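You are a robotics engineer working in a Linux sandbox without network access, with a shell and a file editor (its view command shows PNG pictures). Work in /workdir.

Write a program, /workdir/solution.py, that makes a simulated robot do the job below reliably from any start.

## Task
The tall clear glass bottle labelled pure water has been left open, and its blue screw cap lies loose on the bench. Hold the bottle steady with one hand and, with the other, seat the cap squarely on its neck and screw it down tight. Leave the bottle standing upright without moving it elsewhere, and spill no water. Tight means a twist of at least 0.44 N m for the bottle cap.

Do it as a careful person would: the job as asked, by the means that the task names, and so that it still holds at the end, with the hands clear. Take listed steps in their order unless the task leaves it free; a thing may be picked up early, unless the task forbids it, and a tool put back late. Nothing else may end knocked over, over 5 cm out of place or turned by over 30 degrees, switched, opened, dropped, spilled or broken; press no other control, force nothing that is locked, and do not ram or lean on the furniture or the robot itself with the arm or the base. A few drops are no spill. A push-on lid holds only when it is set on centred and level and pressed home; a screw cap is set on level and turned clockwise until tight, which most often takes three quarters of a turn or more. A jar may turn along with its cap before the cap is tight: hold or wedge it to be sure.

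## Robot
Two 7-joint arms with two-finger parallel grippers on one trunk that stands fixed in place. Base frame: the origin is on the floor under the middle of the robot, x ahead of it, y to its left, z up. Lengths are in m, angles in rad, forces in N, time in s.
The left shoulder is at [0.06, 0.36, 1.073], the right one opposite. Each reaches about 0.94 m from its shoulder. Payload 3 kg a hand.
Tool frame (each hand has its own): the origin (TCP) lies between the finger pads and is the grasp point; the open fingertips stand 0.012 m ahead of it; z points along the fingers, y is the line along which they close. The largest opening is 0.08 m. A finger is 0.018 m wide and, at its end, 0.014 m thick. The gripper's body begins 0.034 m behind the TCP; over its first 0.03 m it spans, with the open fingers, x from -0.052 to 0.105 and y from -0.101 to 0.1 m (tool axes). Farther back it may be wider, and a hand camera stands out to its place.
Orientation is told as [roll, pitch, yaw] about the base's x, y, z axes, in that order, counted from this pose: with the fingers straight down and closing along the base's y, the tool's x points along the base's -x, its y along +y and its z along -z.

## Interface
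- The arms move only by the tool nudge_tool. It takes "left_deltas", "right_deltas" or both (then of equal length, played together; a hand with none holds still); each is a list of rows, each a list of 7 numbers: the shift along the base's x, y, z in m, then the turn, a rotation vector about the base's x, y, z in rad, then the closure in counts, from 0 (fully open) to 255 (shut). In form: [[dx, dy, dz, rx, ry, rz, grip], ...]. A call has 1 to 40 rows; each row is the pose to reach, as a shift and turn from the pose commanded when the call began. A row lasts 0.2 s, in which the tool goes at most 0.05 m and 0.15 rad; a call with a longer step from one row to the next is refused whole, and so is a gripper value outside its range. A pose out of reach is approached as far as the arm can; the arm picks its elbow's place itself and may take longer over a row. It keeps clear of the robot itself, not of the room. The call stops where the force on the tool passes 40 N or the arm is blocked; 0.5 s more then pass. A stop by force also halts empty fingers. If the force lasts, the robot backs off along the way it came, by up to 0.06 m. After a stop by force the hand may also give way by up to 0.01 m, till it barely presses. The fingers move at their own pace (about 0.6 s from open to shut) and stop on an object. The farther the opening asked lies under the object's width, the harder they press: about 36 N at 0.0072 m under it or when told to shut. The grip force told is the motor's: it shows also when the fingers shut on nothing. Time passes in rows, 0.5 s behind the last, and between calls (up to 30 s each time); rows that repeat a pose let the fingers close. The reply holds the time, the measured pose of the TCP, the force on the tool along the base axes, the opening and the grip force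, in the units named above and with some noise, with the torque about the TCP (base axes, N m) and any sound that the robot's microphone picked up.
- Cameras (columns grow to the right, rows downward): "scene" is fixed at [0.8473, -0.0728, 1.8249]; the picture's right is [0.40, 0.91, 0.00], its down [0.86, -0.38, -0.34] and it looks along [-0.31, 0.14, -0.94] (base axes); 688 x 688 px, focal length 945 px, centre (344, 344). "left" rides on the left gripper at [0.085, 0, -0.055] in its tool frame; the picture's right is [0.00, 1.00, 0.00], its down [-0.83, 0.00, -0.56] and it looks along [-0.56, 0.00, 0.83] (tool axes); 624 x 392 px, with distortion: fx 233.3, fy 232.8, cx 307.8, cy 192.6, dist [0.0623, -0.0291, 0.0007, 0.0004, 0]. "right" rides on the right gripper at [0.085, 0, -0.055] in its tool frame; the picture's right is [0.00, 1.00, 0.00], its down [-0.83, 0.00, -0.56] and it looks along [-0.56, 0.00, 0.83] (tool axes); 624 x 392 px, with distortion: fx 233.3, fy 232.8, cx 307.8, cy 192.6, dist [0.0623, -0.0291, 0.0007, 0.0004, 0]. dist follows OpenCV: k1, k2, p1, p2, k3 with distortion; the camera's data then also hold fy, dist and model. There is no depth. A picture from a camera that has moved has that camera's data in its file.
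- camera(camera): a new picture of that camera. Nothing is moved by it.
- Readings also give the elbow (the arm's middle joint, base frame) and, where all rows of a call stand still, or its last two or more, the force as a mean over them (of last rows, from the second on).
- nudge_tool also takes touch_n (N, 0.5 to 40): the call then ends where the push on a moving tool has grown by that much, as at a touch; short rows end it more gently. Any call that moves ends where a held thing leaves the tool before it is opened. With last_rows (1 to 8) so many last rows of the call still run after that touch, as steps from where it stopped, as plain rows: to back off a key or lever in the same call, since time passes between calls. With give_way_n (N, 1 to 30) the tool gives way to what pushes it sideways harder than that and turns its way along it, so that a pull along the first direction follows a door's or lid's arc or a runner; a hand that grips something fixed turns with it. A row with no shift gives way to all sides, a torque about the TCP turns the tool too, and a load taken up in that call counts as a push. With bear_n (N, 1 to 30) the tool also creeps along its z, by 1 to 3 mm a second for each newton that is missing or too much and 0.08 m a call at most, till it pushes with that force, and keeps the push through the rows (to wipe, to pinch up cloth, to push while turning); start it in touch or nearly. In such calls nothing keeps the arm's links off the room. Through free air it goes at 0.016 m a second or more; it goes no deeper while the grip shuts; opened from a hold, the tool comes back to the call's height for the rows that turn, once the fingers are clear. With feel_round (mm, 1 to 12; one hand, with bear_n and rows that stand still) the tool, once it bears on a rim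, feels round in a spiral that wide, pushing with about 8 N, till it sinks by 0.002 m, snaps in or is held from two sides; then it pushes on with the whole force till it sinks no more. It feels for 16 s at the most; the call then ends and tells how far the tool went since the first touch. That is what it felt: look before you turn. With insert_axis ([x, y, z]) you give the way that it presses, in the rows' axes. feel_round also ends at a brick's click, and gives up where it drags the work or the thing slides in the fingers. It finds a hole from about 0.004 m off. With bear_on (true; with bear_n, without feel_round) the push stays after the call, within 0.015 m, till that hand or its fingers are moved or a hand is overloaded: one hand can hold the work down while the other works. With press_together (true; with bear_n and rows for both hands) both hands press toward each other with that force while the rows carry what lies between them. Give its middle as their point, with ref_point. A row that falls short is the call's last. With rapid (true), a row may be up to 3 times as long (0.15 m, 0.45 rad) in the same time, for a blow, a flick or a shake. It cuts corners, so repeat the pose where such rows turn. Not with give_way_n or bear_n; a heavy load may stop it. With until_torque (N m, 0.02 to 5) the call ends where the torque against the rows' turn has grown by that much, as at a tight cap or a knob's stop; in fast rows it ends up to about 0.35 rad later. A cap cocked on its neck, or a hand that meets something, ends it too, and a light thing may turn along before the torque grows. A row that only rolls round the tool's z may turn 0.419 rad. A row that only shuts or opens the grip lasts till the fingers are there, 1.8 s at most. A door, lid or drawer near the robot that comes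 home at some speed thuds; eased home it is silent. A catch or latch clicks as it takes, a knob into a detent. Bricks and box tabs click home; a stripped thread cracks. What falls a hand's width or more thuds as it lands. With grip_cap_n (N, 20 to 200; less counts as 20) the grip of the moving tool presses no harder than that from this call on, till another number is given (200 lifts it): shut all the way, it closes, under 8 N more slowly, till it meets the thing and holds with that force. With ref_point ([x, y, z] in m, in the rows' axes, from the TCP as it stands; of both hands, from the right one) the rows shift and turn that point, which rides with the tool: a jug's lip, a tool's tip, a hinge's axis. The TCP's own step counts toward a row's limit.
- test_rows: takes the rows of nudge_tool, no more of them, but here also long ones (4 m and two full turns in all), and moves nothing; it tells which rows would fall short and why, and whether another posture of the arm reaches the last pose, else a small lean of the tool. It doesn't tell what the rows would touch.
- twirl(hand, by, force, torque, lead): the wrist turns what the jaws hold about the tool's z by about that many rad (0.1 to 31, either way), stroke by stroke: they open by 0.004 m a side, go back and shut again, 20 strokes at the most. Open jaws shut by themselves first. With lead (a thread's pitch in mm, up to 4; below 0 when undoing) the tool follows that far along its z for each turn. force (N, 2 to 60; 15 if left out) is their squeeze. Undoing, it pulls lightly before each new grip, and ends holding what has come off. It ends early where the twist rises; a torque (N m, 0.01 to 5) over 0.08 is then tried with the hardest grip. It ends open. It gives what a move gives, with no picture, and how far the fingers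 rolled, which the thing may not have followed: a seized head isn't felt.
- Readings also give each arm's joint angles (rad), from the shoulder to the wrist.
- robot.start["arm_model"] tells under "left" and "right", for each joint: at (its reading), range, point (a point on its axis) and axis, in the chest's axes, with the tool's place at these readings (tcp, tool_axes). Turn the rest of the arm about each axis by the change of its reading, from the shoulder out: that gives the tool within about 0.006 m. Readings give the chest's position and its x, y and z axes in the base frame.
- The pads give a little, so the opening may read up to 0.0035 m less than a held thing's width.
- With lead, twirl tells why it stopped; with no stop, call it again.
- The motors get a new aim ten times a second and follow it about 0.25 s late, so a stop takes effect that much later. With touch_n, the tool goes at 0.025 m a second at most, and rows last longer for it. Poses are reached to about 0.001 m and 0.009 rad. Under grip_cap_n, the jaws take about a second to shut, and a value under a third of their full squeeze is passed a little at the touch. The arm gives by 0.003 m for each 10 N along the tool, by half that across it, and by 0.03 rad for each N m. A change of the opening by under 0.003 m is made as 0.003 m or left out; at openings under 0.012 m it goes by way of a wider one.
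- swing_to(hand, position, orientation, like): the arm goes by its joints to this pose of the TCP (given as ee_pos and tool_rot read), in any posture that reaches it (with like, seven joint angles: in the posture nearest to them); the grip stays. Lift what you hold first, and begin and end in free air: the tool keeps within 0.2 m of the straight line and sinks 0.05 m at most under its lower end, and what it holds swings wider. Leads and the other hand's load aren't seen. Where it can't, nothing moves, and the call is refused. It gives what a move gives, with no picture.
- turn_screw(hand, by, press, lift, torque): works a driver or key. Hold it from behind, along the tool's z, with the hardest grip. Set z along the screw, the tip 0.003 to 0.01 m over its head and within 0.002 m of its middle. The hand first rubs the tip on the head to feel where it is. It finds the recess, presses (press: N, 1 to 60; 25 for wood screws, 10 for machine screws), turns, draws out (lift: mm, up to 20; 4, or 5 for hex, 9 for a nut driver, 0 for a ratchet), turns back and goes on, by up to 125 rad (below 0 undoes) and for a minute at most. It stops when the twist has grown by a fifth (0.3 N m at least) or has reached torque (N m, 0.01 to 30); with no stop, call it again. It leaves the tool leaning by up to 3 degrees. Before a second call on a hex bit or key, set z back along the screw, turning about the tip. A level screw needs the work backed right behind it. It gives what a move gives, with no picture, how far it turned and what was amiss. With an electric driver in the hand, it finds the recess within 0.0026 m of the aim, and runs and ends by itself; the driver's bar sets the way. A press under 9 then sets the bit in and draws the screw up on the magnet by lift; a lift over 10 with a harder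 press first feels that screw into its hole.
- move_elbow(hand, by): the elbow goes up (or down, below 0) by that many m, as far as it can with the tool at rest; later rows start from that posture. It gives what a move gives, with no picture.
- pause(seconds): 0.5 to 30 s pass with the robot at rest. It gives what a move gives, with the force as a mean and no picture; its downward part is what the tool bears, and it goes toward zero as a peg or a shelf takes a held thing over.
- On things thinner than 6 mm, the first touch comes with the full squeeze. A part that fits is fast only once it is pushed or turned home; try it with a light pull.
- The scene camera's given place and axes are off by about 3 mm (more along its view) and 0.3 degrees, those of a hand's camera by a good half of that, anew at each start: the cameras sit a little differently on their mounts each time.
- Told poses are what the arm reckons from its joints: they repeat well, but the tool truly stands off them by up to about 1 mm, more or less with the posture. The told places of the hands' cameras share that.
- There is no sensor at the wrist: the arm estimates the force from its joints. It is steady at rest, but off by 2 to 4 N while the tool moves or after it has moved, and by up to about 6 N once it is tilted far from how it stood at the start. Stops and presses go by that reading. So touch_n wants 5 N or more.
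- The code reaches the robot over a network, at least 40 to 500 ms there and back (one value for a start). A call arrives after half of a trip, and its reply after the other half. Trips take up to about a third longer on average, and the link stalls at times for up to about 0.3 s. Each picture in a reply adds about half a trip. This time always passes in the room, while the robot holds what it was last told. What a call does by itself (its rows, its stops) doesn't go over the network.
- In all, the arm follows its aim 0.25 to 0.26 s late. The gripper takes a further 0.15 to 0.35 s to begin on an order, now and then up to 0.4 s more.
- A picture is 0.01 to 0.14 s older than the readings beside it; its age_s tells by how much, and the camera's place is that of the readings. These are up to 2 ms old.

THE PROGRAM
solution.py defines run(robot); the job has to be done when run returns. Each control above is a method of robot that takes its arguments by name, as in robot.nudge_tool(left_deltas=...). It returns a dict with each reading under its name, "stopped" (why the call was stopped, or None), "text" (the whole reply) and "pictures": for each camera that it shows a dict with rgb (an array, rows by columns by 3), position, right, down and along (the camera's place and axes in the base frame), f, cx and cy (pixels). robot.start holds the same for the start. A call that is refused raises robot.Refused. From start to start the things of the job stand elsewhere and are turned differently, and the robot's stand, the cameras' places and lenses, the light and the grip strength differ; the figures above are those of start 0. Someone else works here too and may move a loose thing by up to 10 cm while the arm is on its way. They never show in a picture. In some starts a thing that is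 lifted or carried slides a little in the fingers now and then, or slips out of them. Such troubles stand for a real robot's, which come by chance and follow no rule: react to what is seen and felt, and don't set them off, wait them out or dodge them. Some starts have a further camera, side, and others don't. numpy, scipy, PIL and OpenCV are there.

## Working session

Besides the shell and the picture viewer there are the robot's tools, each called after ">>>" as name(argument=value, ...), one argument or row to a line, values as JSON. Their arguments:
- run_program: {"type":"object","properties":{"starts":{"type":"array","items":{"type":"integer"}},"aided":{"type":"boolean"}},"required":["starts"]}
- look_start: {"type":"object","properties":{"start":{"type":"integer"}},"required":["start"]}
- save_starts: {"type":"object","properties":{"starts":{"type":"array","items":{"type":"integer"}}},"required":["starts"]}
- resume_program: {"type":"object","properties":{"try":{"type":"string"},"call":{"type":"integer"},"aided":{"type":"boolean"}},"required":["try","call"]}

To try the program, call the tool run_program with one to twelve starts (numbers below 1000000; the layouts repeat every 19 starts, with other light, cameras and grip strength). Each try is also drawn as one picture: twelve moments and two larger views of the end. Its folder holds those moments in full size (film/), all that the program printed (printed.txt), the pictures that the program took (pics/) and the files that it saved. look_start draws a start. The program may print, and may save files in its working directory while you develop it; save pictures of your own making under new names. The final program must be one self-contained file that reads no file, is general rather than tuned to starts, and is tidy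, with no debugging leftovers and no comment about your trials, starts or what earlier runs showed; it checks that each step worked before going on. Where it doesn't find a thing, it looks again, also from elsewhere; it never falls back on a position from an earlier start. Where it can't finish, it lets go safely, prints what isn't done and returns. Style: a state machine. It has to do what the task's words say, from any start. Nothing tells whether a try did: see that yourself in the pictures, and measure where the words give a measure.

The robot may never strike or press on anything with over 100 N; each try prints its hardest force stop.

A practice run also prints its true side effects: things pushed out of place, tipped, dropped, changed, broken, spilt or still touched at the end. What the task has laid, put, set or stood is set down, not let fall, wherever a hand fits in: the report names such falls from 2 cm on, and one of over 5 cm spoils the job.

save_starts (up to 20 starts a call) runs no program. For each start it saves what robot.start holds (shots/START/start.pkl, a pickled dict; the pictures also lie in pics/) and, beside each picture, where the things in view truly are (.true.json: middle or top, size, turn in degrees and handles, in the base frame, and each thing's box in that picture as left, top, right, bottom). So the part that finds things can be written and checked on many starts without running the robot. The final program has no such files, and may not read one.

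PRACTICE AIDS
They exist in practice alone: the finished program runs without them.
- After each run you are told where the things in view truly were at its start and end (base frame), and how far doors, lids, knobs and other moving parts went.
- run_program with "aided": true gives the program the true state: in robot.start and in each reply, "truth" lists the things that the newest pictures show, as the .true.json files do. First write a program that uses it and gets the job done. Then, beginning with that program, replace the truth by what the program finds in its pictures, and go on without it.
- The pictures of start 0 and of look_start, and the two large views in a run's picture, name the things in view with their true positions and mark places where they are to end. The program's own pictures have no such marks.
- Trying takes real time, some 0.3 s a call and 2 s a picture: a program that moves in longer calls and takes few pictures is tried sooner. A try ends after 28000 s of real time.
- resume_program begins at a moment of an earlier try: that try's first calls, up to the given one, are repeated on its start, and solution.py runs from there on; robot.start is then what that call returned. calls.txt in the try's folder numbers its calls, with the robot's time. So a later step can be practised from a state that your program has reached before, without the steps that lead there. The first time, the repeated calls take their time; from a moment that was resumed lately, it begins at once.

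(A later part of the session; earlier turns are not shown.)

>>> run_program(
  starts=[1013,1014,1015,1016,1017,1018,1019,20417,31855,47002,58119,66340],
)

```text
start 1013: the program ran to its end; ended at 117 s after 66 calls; force stops 0; side effects: none; picture: runs/026_start1013/film.png
truly, at the start (base frame, m): pure water bottle middle [0.775, -0.153, 0.946], turned 33.0 degrees; bottle cap middle [0.79, 0.1, 0.872], turned -90.0 degrees; vial cap middle [0.937, 0.216, 0.918], turned -100.0 degrees
truly, at the end (base frame, m): pure water bottle middle [0.772, -0.152, 0.946], turned 28.0 degrees; bottle cap middle [0.772, -0.152, 1.023], turned -36.0 degrees
truly, parts that move: syringe plunger slides from 0 (shut) to 60 (open) mm: -0 at the start, -0 to -0 on the way, -0 at the end; spare computer power button slides from 0 (shut) to 2 (open) mm: -0 at the start, -0 to -0 on the way, -0 at the end; stirrer dial turns from 0 (shut) to 180 (open) degrees: 0 at the start, 0 to 0 on the way, 0 at the end; top lab drawer unit drawer slides from 0 (shut) to 455 (open) mm: 0 at the start, 0 to 0 on the way, 0 at the end; mixer cup slides from 0 (shut) to 4 (open) mm: -0 at the start, -0 to -0 on the way, -0 at the end
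The cap is screwed down tight, with a twist of 0.78 N m.

start 1014: the program ran to its end; ended at 133 s after 67 calls; force stops 0; side effects: none; picture: runs/026_start1014/film.png
truly, at the start (base frame, m): pure water bottle middle [0.725, -0.259, 0.946], turned 40.0 degrees; bottle cap middle [0.74, 0.05, 0.872], turned -90.0 degrees
truly, at the end (base frame, m): pure water bottle middle [0.724, -0.259, 0.946], turned 40.0 degrees; bottle cap middle [0.724, -0.259, 1.023], turned -39.0 degrees
truly, parts that move: spare computer power button slides from 0 (shut) to 2 (open) mm: -0 at the start, -0 to -0 on the way, -0 at the end; syringe plunger slides from 0 (shut) to 60 (open) mm: -0 at the start, -0 to -0 on the way, -0 at the end; stirrer dial turns from 0 (shut) to 180 (open) degrees: 0 at the start, 0 to 0 on the way, 0 at the end; top lab drawer unit drawer slides from 0 (shut) to 455 (open) mm: 0 at the start, 0 to 0 on the way, 0 at the end; mixer cup slides from 0 (shut) to 4 (open) mm: -0 at the start, -0 to -0 on the way, -0 at the end; tare key slides from 0 (shut) to 2 (open) mm: -0 at the start, -0 to -0 on the way, -0 at the end
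The cap is screwed down tight, with a twist of 0.74 N m.

start 1015: the program ran to its end; ended at 134 s after 67 calls; force stops 0; side effects: none; picture: runs/026_start1015/film.png
truly, at the start (base frame, m): pure water bottle middle [0.7, -0.114, 0.946], turned -1.0 degrees
truly, at the end (base frame, m): pure water bottle middle [0.7, -0.114, 0.946], turned -2.0 degrees; bottle cap middle [0.7, -0.114, 1.023], turned -64.0 degrees
truly, parts that move: stirrer dial turns from 0 (shut) to 180 (open) degrees: 0 at the start, 0 to 0 on the way, 0 at the end; mixer cup slides from 0 (shut) to 4 (open) mm: -0 at the start, -0 to -0 on the way, -0 at the end; spare computer power button slides from 0 (shut) to 2 (open) mm: -0 at the start, -0 to -0 on the way, -0 at the end; syringe plunger slides from 0 (shut) to 60 (open) mm: -0 at the start, -0 to -0 on the way, -0 at the end
The cap is screwed down tight, with a twist of 0.75 N m.

start 1016: the program ran to its end; ended at 120 s after 66 calls; force stops 0; side effects: none; picture: runs/026_start1016/film.png
truly, at the start (base frame, m): pure water bottle middle [0.723, -0.128, 0.946], turned 159.0 degrees; bottle cap middle [0.79, 0.05, 0.872], turned -90.0 degrees; vial cap middle [0.937, 0.166, 0.918], turned -100.0 degrees; vial cap middle [0.939, 0.124, 0.918], turned -92.0 degrees; sample vial middle [0.937, 0.166, 0.892], turned -100.0 degrees; syringe plunger middle [0.931, 0.246, 0.865], slid to -0.0 (shut 0.0, open 0.06); vial cap middle [0.941, 0.082, 0.918], turned -84.0 degrees; sample vial middle [0.939, 0.124, 0.892], turned -92.0 degrees
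truly, at the end (base frame, m): pure water bottle middle [0.723, -0.128, 0.946], turned 158.0 degrees; bottle cap middle [0.723, -0.128, 1.023], turned -58.0 degrees
truly, parts that move: syringe plunger slides from 0 (shut) to 60 (open) mm: -0 at the start, -0 to -0 on the way, -0 at the end; mixer cup slides from 0 (shut) to 4 (open) mm: -0 at the start, -0 to -0 on the way, -0 at the end; stirrer dial turns from 0 (shut) to 180 (open) degrees: 0 at the start, 0 to 0 on the way, 0 at the end; spare computer power button slides from 0 (shut) to 2 (open) mm: -0 at the start, -0 to -0 on the way, -0 at the end
The cap is screwed down tight, with a twist of 0.75 N m.

start 1017: the program ran to its end; ended at 117 s after 62 calls; force stops 0; side effects: none; picture: runs/026_start1017/film.png
truly, at the start (base frame, m): pure water bottle middle [0.708, -0.077, 0.946], turned 135.0 degrees; measuring cylinder middle [0.89, -0.39, 0.985], turned -90.0 degrees; bottle cap middle [0.74, 0.15, 0.872], turned -90.0 degrees; vial cap middle [0.887, 0.266, 0.918], turned -100.0 degrees; vial cap middle [0.889, 0.224, 0.918], turned -92.0 degrees; sponge middle [0.875, -0.2, 0.873]; vial cap middle [0.891, 0.182, 0.918], turned -84.0 degrees; sample vial middle [0.887, 0.266, 0.892], turned -100.0 degrees; sample vial middle [0.889, 0.224, 0.892], turned -92.0 degrees
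truly, at the end (base frame, m): pure water bottle middle [0.709, -0.074, 0.946], turned 129.0 degrees; bottle cap middle [0.709, -0.074, 1.023], turned -58.0 degrees
truly, parts that move: mixer cup slides from 0 (shut) to 4 (open) mm: -0 at the start, -0 to -0 on the way, -0 at the end; stirrer dial turns from 0 (shut) to 180 (open) degrees: 0 at the start, 0 to 0 on the way, 0 at the end; spare computer power button slides from 0 (shut) to 2 (open) mm: -0 at the start, -0 to -0 on the way, -0 at the end; syringe plunger slides from 0 (shut) to 60 (open) mm: -0 at the start, -0 to -0 on the way, -0 at the end
The cap is screwed down tight, with a twist of 0.74 N m.

start 1018: the program ran to its end; ended at 132 s after 69 calls; force stops 0; side effects: none; picture: runs/026_start1018/film.png
truly, at the start (base frame, m): pure water bottle middle [0.667, -0.178, 0.946], turned 177.0 degrees; bottle cap middle [0.74, 0.1, 0.872], turned -90.0 degrees; vial cap middle [0.887, 0.216, 0.918], turned -100.0 degrees; vial cap middle [0.889, 0.174, 0.918], turned -92.0 degrees; vial cap middle [0.891, 0.132, 0.918], turned -84.0 degrees; sample vial middle [0.887, 0.216, 0.892], turned -100.0 degrees; sample vial middle [0.889, 0.174, 0.892], turned -92.0 degrees; sample vial middle [0.891, 0.132, 0.892], turned -84.0 degrees; vial cap middle [0.931, 0.176, 0.918], turned -76.0 degrees; syringe plunger middle [0.881, 0.296, 0.865], slid to -0.0 (shut 0.0, open 0.06); vial rack middle [0.91, 0.175, 0.873], turned -87.0 degrees; sample vial middle [0.931, 0.176, 0.892], turned -76.0 degrees; glass syringe middle [0.887, 0.374, 0.865], turned 86.0 degrees
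truly, at the end (base frame, m): pure water bottle middle [0.667, -0.177, 0.946], turned 177.0 degrees; bottle cap middle [0.667, -0.177, 1.023], turned -63.0 degrees
truly, parts that move: syringe plunger slides from 0 (shut) to 60 (open) mm: -0 at the start, -0 to -0 on the way, -0 at the end; stirrer dial turns from 0 (shut) to 180 (open) degrees: 0 at the start, 0 to 0 on the way, 0 at the end; mixer cup slides from 0 (shut) to 4 (open) mm: -0 at the start, -0 to -0 on the way, -0 at the end; top lab drawer unit drawer slides from 0 (shut) to 455 (open) mm: 0 at the start, 0 to 0 on the way, 0 at the end; spare computer power button slides from 0 (shut) to 2 (open) mm: -0 at the start, -0 to -0 on the way, -0 at the end
The cap is screwed down tight, with a twist of 0.77 N m.

start 1019: the program ran to its end; ended at 114 s after 64 calls; force stops 0; side effects: none; picture: runs/026_start1019/film.png
truly, at the start (base frame, m): pure water bottle middle [0.774, -0.151, 0.946], turned 85.0 degrees; bottle cap middle [0.79, 0.05, 0.872], turned -90.0 degrees
truly, at the end (base frame, m): pure water bottle middle [0.774, -0.151, 0.946], turned 83.0 degrees; bottle cap middle [0.774, -0.151, 1.023], turned -28.0 degrees
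truly, parts that move: spare computer power button slides from 0 (shut) to 2 (open) mm: -0 at the start, -0 to -0 on the way, -0 at the end; syringe plunger slides from 0 (shut) to 60 (open) mm: -0 at the start, -0 to -0 on the way, -0 at the end; stirrer dial turns from 0 (shut) to 180 (open) degrees: 0 at the start, 0 to 0 on the way, 0 at the end; top lab drawer unit drawer slides from 0 (shut) to 455 (open) mm: 0 at the start, 0 to 0 on the way, 0 at the end; mixer cup slides from 0 (shut) to 4 (open) mm: -0 at the start, -0 to -0 on the way, -0 at the end
The cap is screwed down tight, with a twist of 0.78 N m.

start 20417: the program ran to its end; ended at 166 s after 101 calls; force stops 0; side effects: none; picture: runs/026_start20417/film.png
truly, at the start (base frame, m): pure water bottle middle [0.667, -0.178, 0.946], turned 177.0 degrees
truly, at the end (base frame, m): pure water bottle middle [0.667, -0.178, 0.946], turned 177.0 degrees; bottle cap middle [0.667, -0.178, 1.023], turned -72.0 degrees
truly, parts that move: stirrer dial turns from 0 (shut) to 180 (open) degrees: 0 at the start, 0 to 0 on the way, 0 at the end; mixer cup slides from 0 (shut) to 4 (open) mm: -0 at the start, -0 to -0 on the way, -0 at the end; syringe plunger slides from 0 (shut) to 60 (open) mm: -0 at the start, -0 to -0 on the way, -0 at the end; spare computer power button slides from 0 (shut) to 2 (open) mm: -0 at the start, -0 to -0 on the way, -0 at the end
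PICK: the left hand stopped in row 5 (left hand): the held thing left the tool; the commanded pose is now the measured one
The cap is screwed down tight, with a twist of 0.79 N m.

start 31855: the program ran to its end; ended at 121 s after 70 calls; force stops 0; side effects: none; picture: runs/026_start31855/film.png
truly, at the start (base frame, m): pure water bottle middle [0.667, -0.178, 0.946], turned 177.0 degrees; bottle cap middle [0.74, 0.1, 0.872], turned -90.0 degrees; measuring cylinder middle [0.89, -0.44, 0.985], turned -90.0 degrees; vial cap middle [0.887, 0.216, 0.918], turned -100.0 degrees
truly, at the end (base frame, m): pure water bottle middle [0.666, -0.177, 0.946], turned 177.0 degrees; bottle cap middle [0.666, -0.177, 1.023], turned -64.0 degrees
truly, parts that move: stirrer dial turns from 0 (shut) to 180 (open) degrees: 0 at the start, 0 to 0 on the way, 0 at the end; mixer cup slides from 0 (shut) to 4 (open) mm: -0 at the start, -0 to -0 on the way, -0 at the end; syringe plunger slides from 0 (shut) to 60 (open) mm: -0 at the start, -0 to -0 on the way, -0 at the end; top lab drawer unit drawer slides from 0 (shut) to 455 (open) mm: 0 at the start, 0 to 0 on the way, 0 at the end; spare computer power button slides from 0 (shut) to 2 (open) mm: -0 at the start, -0 to -0 on the way, -0 at the end
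The cap is screwed down tight, with a twist of 0.72 N m.

start 47002: the program ran to its end; ended at 137 s after 77 calls; force stops 0; side effects: none; picture: runs/026_start47002/film.png
truly, at the start (base frame, m): pure water bottle middle [0.818, -0.186, 0.946], turned -50.0 degrees; bottle cap middle [0.79, 0.1, 0.872], turned -90.0 degrees
truly, at the end (base frame, m): pure water bottle middle [0.818, -0.187, 0.946], turned -50.0 degrees; bottle cap middle [0.818, -0.187, 1.023], turned -40.0 degrees
truly, parts that move: syringe plunger slides from 0 (shut) to 60 (open) mm: -0 at the start, -0 to -0 on the way, -0 at the end; spare computer power button slides from 0 (shut) to 2 (open) mm: -0 at the start, -0 to -0 on the way, -0 at the end; stirrer dial turns from 0 (shut) to 180 (open) degrees: 0 at the start, 0 to 0 on the way, 0 at the end; top lab drawer unit drawer slides from 0 (shut) to 455 (open) mm: 0 at the start, 0 to 0 on the way, 0 at the end; mixer cup slides from 0 (shut) to 4 (open) mm: -0 at the start, -0 to -0 on the way, -0 at the end
The cap is screwed down tight, with a twist of 1.09 N m.

start 58119: the program ran to its end; ended at 128 s after 67 calls; force stops 0; side effects: none; picture: runs/026_start58119/film.png
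truly, at the start (base frame, m): pure water bottle middle [0.749, -0.123, 0.946], turned 31.0 degrees; bottle cap middle [0.84, 0.1, 0.872], turned -90.0 degrees; sponge middle [0.975, -0.25, 0.873]
truly, at the end (base frame, m): pure water bottle middle [0.749, -0.124, 0.946], turned 30.0 degrees; bottle cap middle [0.749, -0.124, 1.023], turned -85.0 degrees
truly, parts that move: stirrer dial turns from 0 (shut) to 180 (open) degrees: 0 at the start, 0 to 0 on the way, 0 at the end; mixer cup slides from 0 (shut) to 4 (open) mm: -0 at the start, -0 to -0 on the way, -0 at the end; syringe plunger slides from 0 (shut) to 60 (open) mm: -0 at the start, -0 to -0 on the way, -0 at the end; top lab drawer unit drawer slides from 0 (shut) to 455 (open) mm: 0 at the start, 0 to 0 on the way, 0 at the end; spare computer power button slides from 0 (shut) to 2 (open) mm: -0 at the start, -0 to -0 on the way, -0 at the end
The cap is screwed down tight, with a twist of 0.78 N m.

start 66340: the program ran to its end; ended at 131 s after 71 calls; force stops 0; side effects: none; picture: runs/026_start66340/film.png
truly, at the start (base frame, m): pure water bottle middle [0.667, -0.178, 0.946], turned 177.0 degrees; bottle cap middle [0.74, 0.1, 0.872], turned -90.0 degrees
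truly, at the end (base frame, m): pure water bottle middle [0.667, -0.177, 0.946], turned 176.0 degrees; bottle cap middle [0.667, -0.177, 1.023], turned -80.0 degrees
truly, parts that move: stirrer dial turns from 0 (shut) to 180 (open) degrees: 0 at the start, 0 to 0 on the way, 0 at the end; mixer cup slides from 0 (shut) to 4 (open) mm: -0 at the start, -0 to -0 on the way, -0 at the end; syringe plunger slides from 0 (shut) to 60 (open) mm: -0 at the start, -0 to -0 on the way, -0 at the end; top lab drawer unit drawer slides from 0 (shut) to 455 (open) mm: 0 at the start, 0 to 0 on the way, 0 at the end; spare computer power button slides from 0 (shut) to 2 (open) mm: -0 at the start, -0 to -0 on the way, -0 at the end
The cap is screwed down tight, with a twist of 0.81 N m.
```

```bash
cd /workdir && md5sum solution.py && wc -l solution.py && python3 -m py_compile solution.py && echo compiled && grep -nE "truth|open\(|pickle|np\.load|imwrite|imread" solution.py; ls; ls -d */ | head -30; find . -maxdepth 3 -path "*026*" | head -60
```

```text
a7203240b33494bca1cb26785b7a3b03  solution.py
1059 solution.py
compiled
__pycache__
dev
pics
runs
shots
solution.py
start0
__pycache__/
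dev/
pics/
runs/
shots/
start0/
./runs/026_start1014
./runs/026_start1014/film
./runs/026_start1014/calls.txt
./runs/026_start1014/solution.py
./runs/026_start1014/printed.txt
./runs/026_start1014/pics
./runs/026_start1014/film.png
./runs/026_start47002
./runs/026_start47002/film
./runs/026_start47002/calls.txt
./runs/026_start47002/solution.py
./runs/026_start47002/printed.txt
./runs/026_start47002/pics
./runs/026_start47002/film.png
./runs/026_start1017
./runs/026_start1017/film
./runs/026_start1017/calls.txt
./runs/026_start1017/solution.py
./runs/026_start1017/printed.txt
./runs/026_start1017/pics
./runs/026_start1017/film.png
./runs/026_start58119
./runs/026_start58119/film
./runs/026_start58119/calls.txt
./runs/026_start58119/solution.py
./runs/026_start58119/printed.txt
./runs/026_start58119/pics
./runs/026_start58119/film.png
./runs/026_start1016
./runs/026_start1016/film
./runs/026_start1016/calls.txt
./runs/026_start1016/solution.py
./runs/026_start1016/printed.txt
./runs/026_start1016/pics
./runs/026_start1016/film.png
./runs/026_start1015
./runs/026_start1015/film
./runs/026_start1015/calls.txt
./runs/026_start1015/solution.py
./runs/026_start1015/printed.txt
./runs/026_start1015/pics
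./runs/026_start1015/film.png
./runs/026_start1018
./runs/026_start1018/film
./runs/026_start1018/calls.txt
./runs/026_start1018/solution.py
./runs/026_start1018/printed.txt
./runs/026_start1018/pics
./runs/026_start1018/film.png
./runs/026_start66340
./runs/026_start66340/film
./runs/026_start66340/calls.txt
./runs/026_start66340/solution.py
./runs/026_start66340/printed.txt
./runs/026_start66340/pics
./runs/026_start66340/film.png
./runs/026_start1019
./runs/026_start1019/film
./runs/026_start1019/calls.txt
./runs/026_start1019/solution.py
```

```bash
cd /workdir && for d in runs/026_*; do echo "== $d $(md5sum < $d/solution.py | cut -c1-8)"; tail -n 4 $d/printed.txt; done; ls runs/026_start20417/film
```

```text
== runs/026_start1013 a7203240
The cap is screwed down tight, with a twist of 0.78 N m.
== runs/026_start1014 a7203240
The cap is screwed down tight, with a twist of 0.74 N m.
== runs/026_start1015 a7203240
The cap is screwed down tight, with a twist of 0.75 N m.
== runs/026_start1016 a7203240
The cap is screwed down tight, with a twist of 0.75 N m.
== runs/026_start1017 a7203240
The cap is screwed down tight, with a twist of 0.74 N m.
== runs/026_start1018 a7203240
The cap is screwed down tight, with a twist of 0.77 N m.
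== runs/026_start1019 a7203240
The cap is screwed down tight, with a twist of 0.78 N m.
== runs/026_start20417 a7203240
PICK: the left hand stopped in row 5 (left hand): the held thing left the tool; the commanded pose is now the measured one
The cap is screwed down tight, with a twist of 0.79 N m.
== runs/026_start31855 a7203240
The cap is screwed down tight, with a twist of 0.72 N m.
== runs/026_start47002 a7203240
The cap is screwed down tight, with a twist of 1.09 N m.
== runs/026_start58119 a7203240
The cap is screwed down tight, with a twist of 0.78 N m.
== runs/026_start66340 a7203240
The cap is screwed down tight, with a twist of 0.81 N m.
00_0s.png
01_14s.png
02_27s.png
03_46s.png
04_52s.png
05_65s.png
06_76s.png
07_94s.png
08_106s.png
09_128s.png
10_145s.png
11_166s.png
```

View /workdir/runs/026_start20417/film.png

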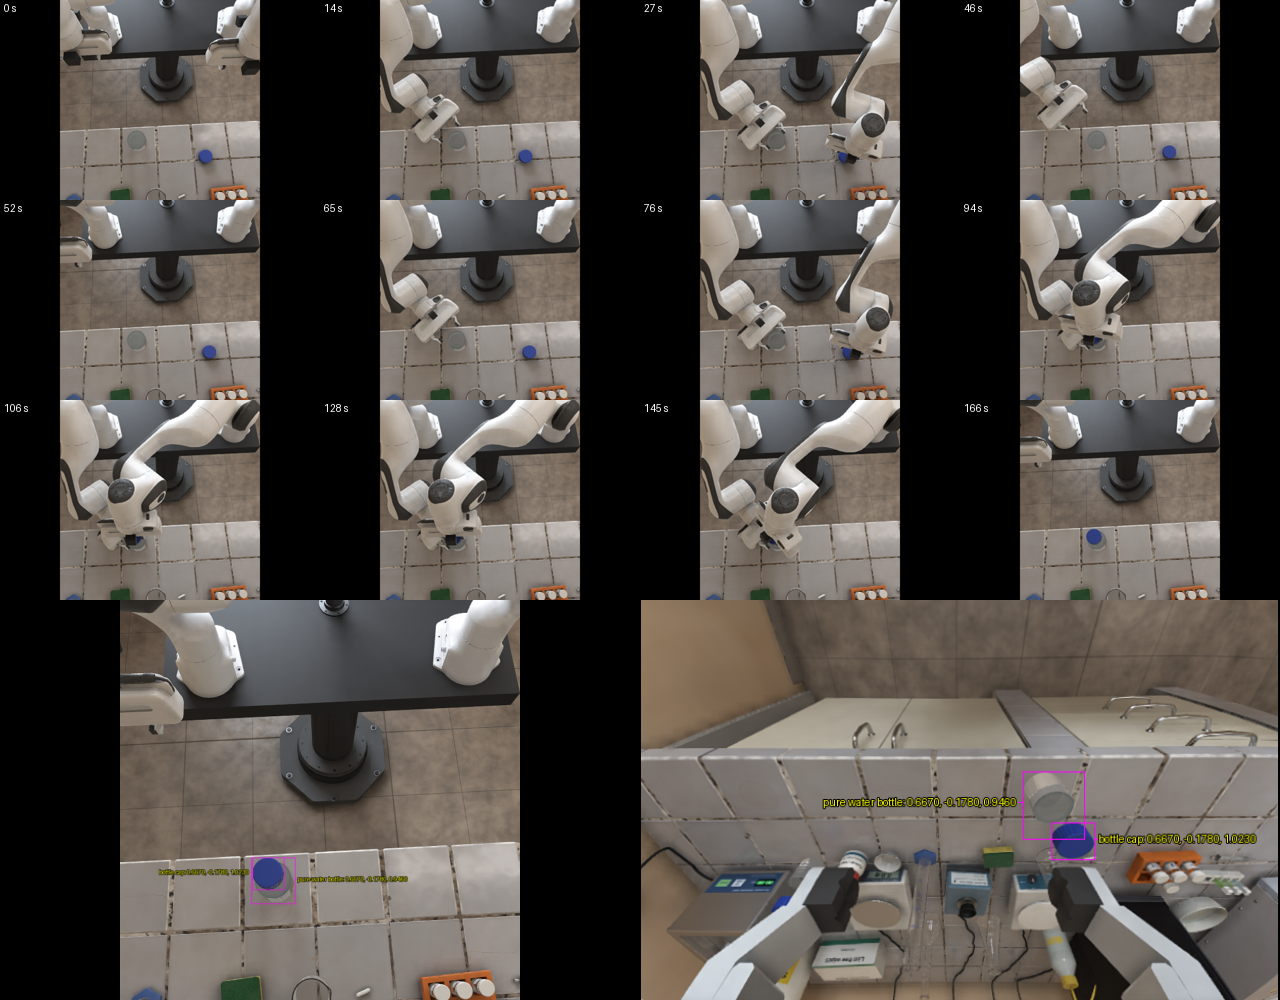

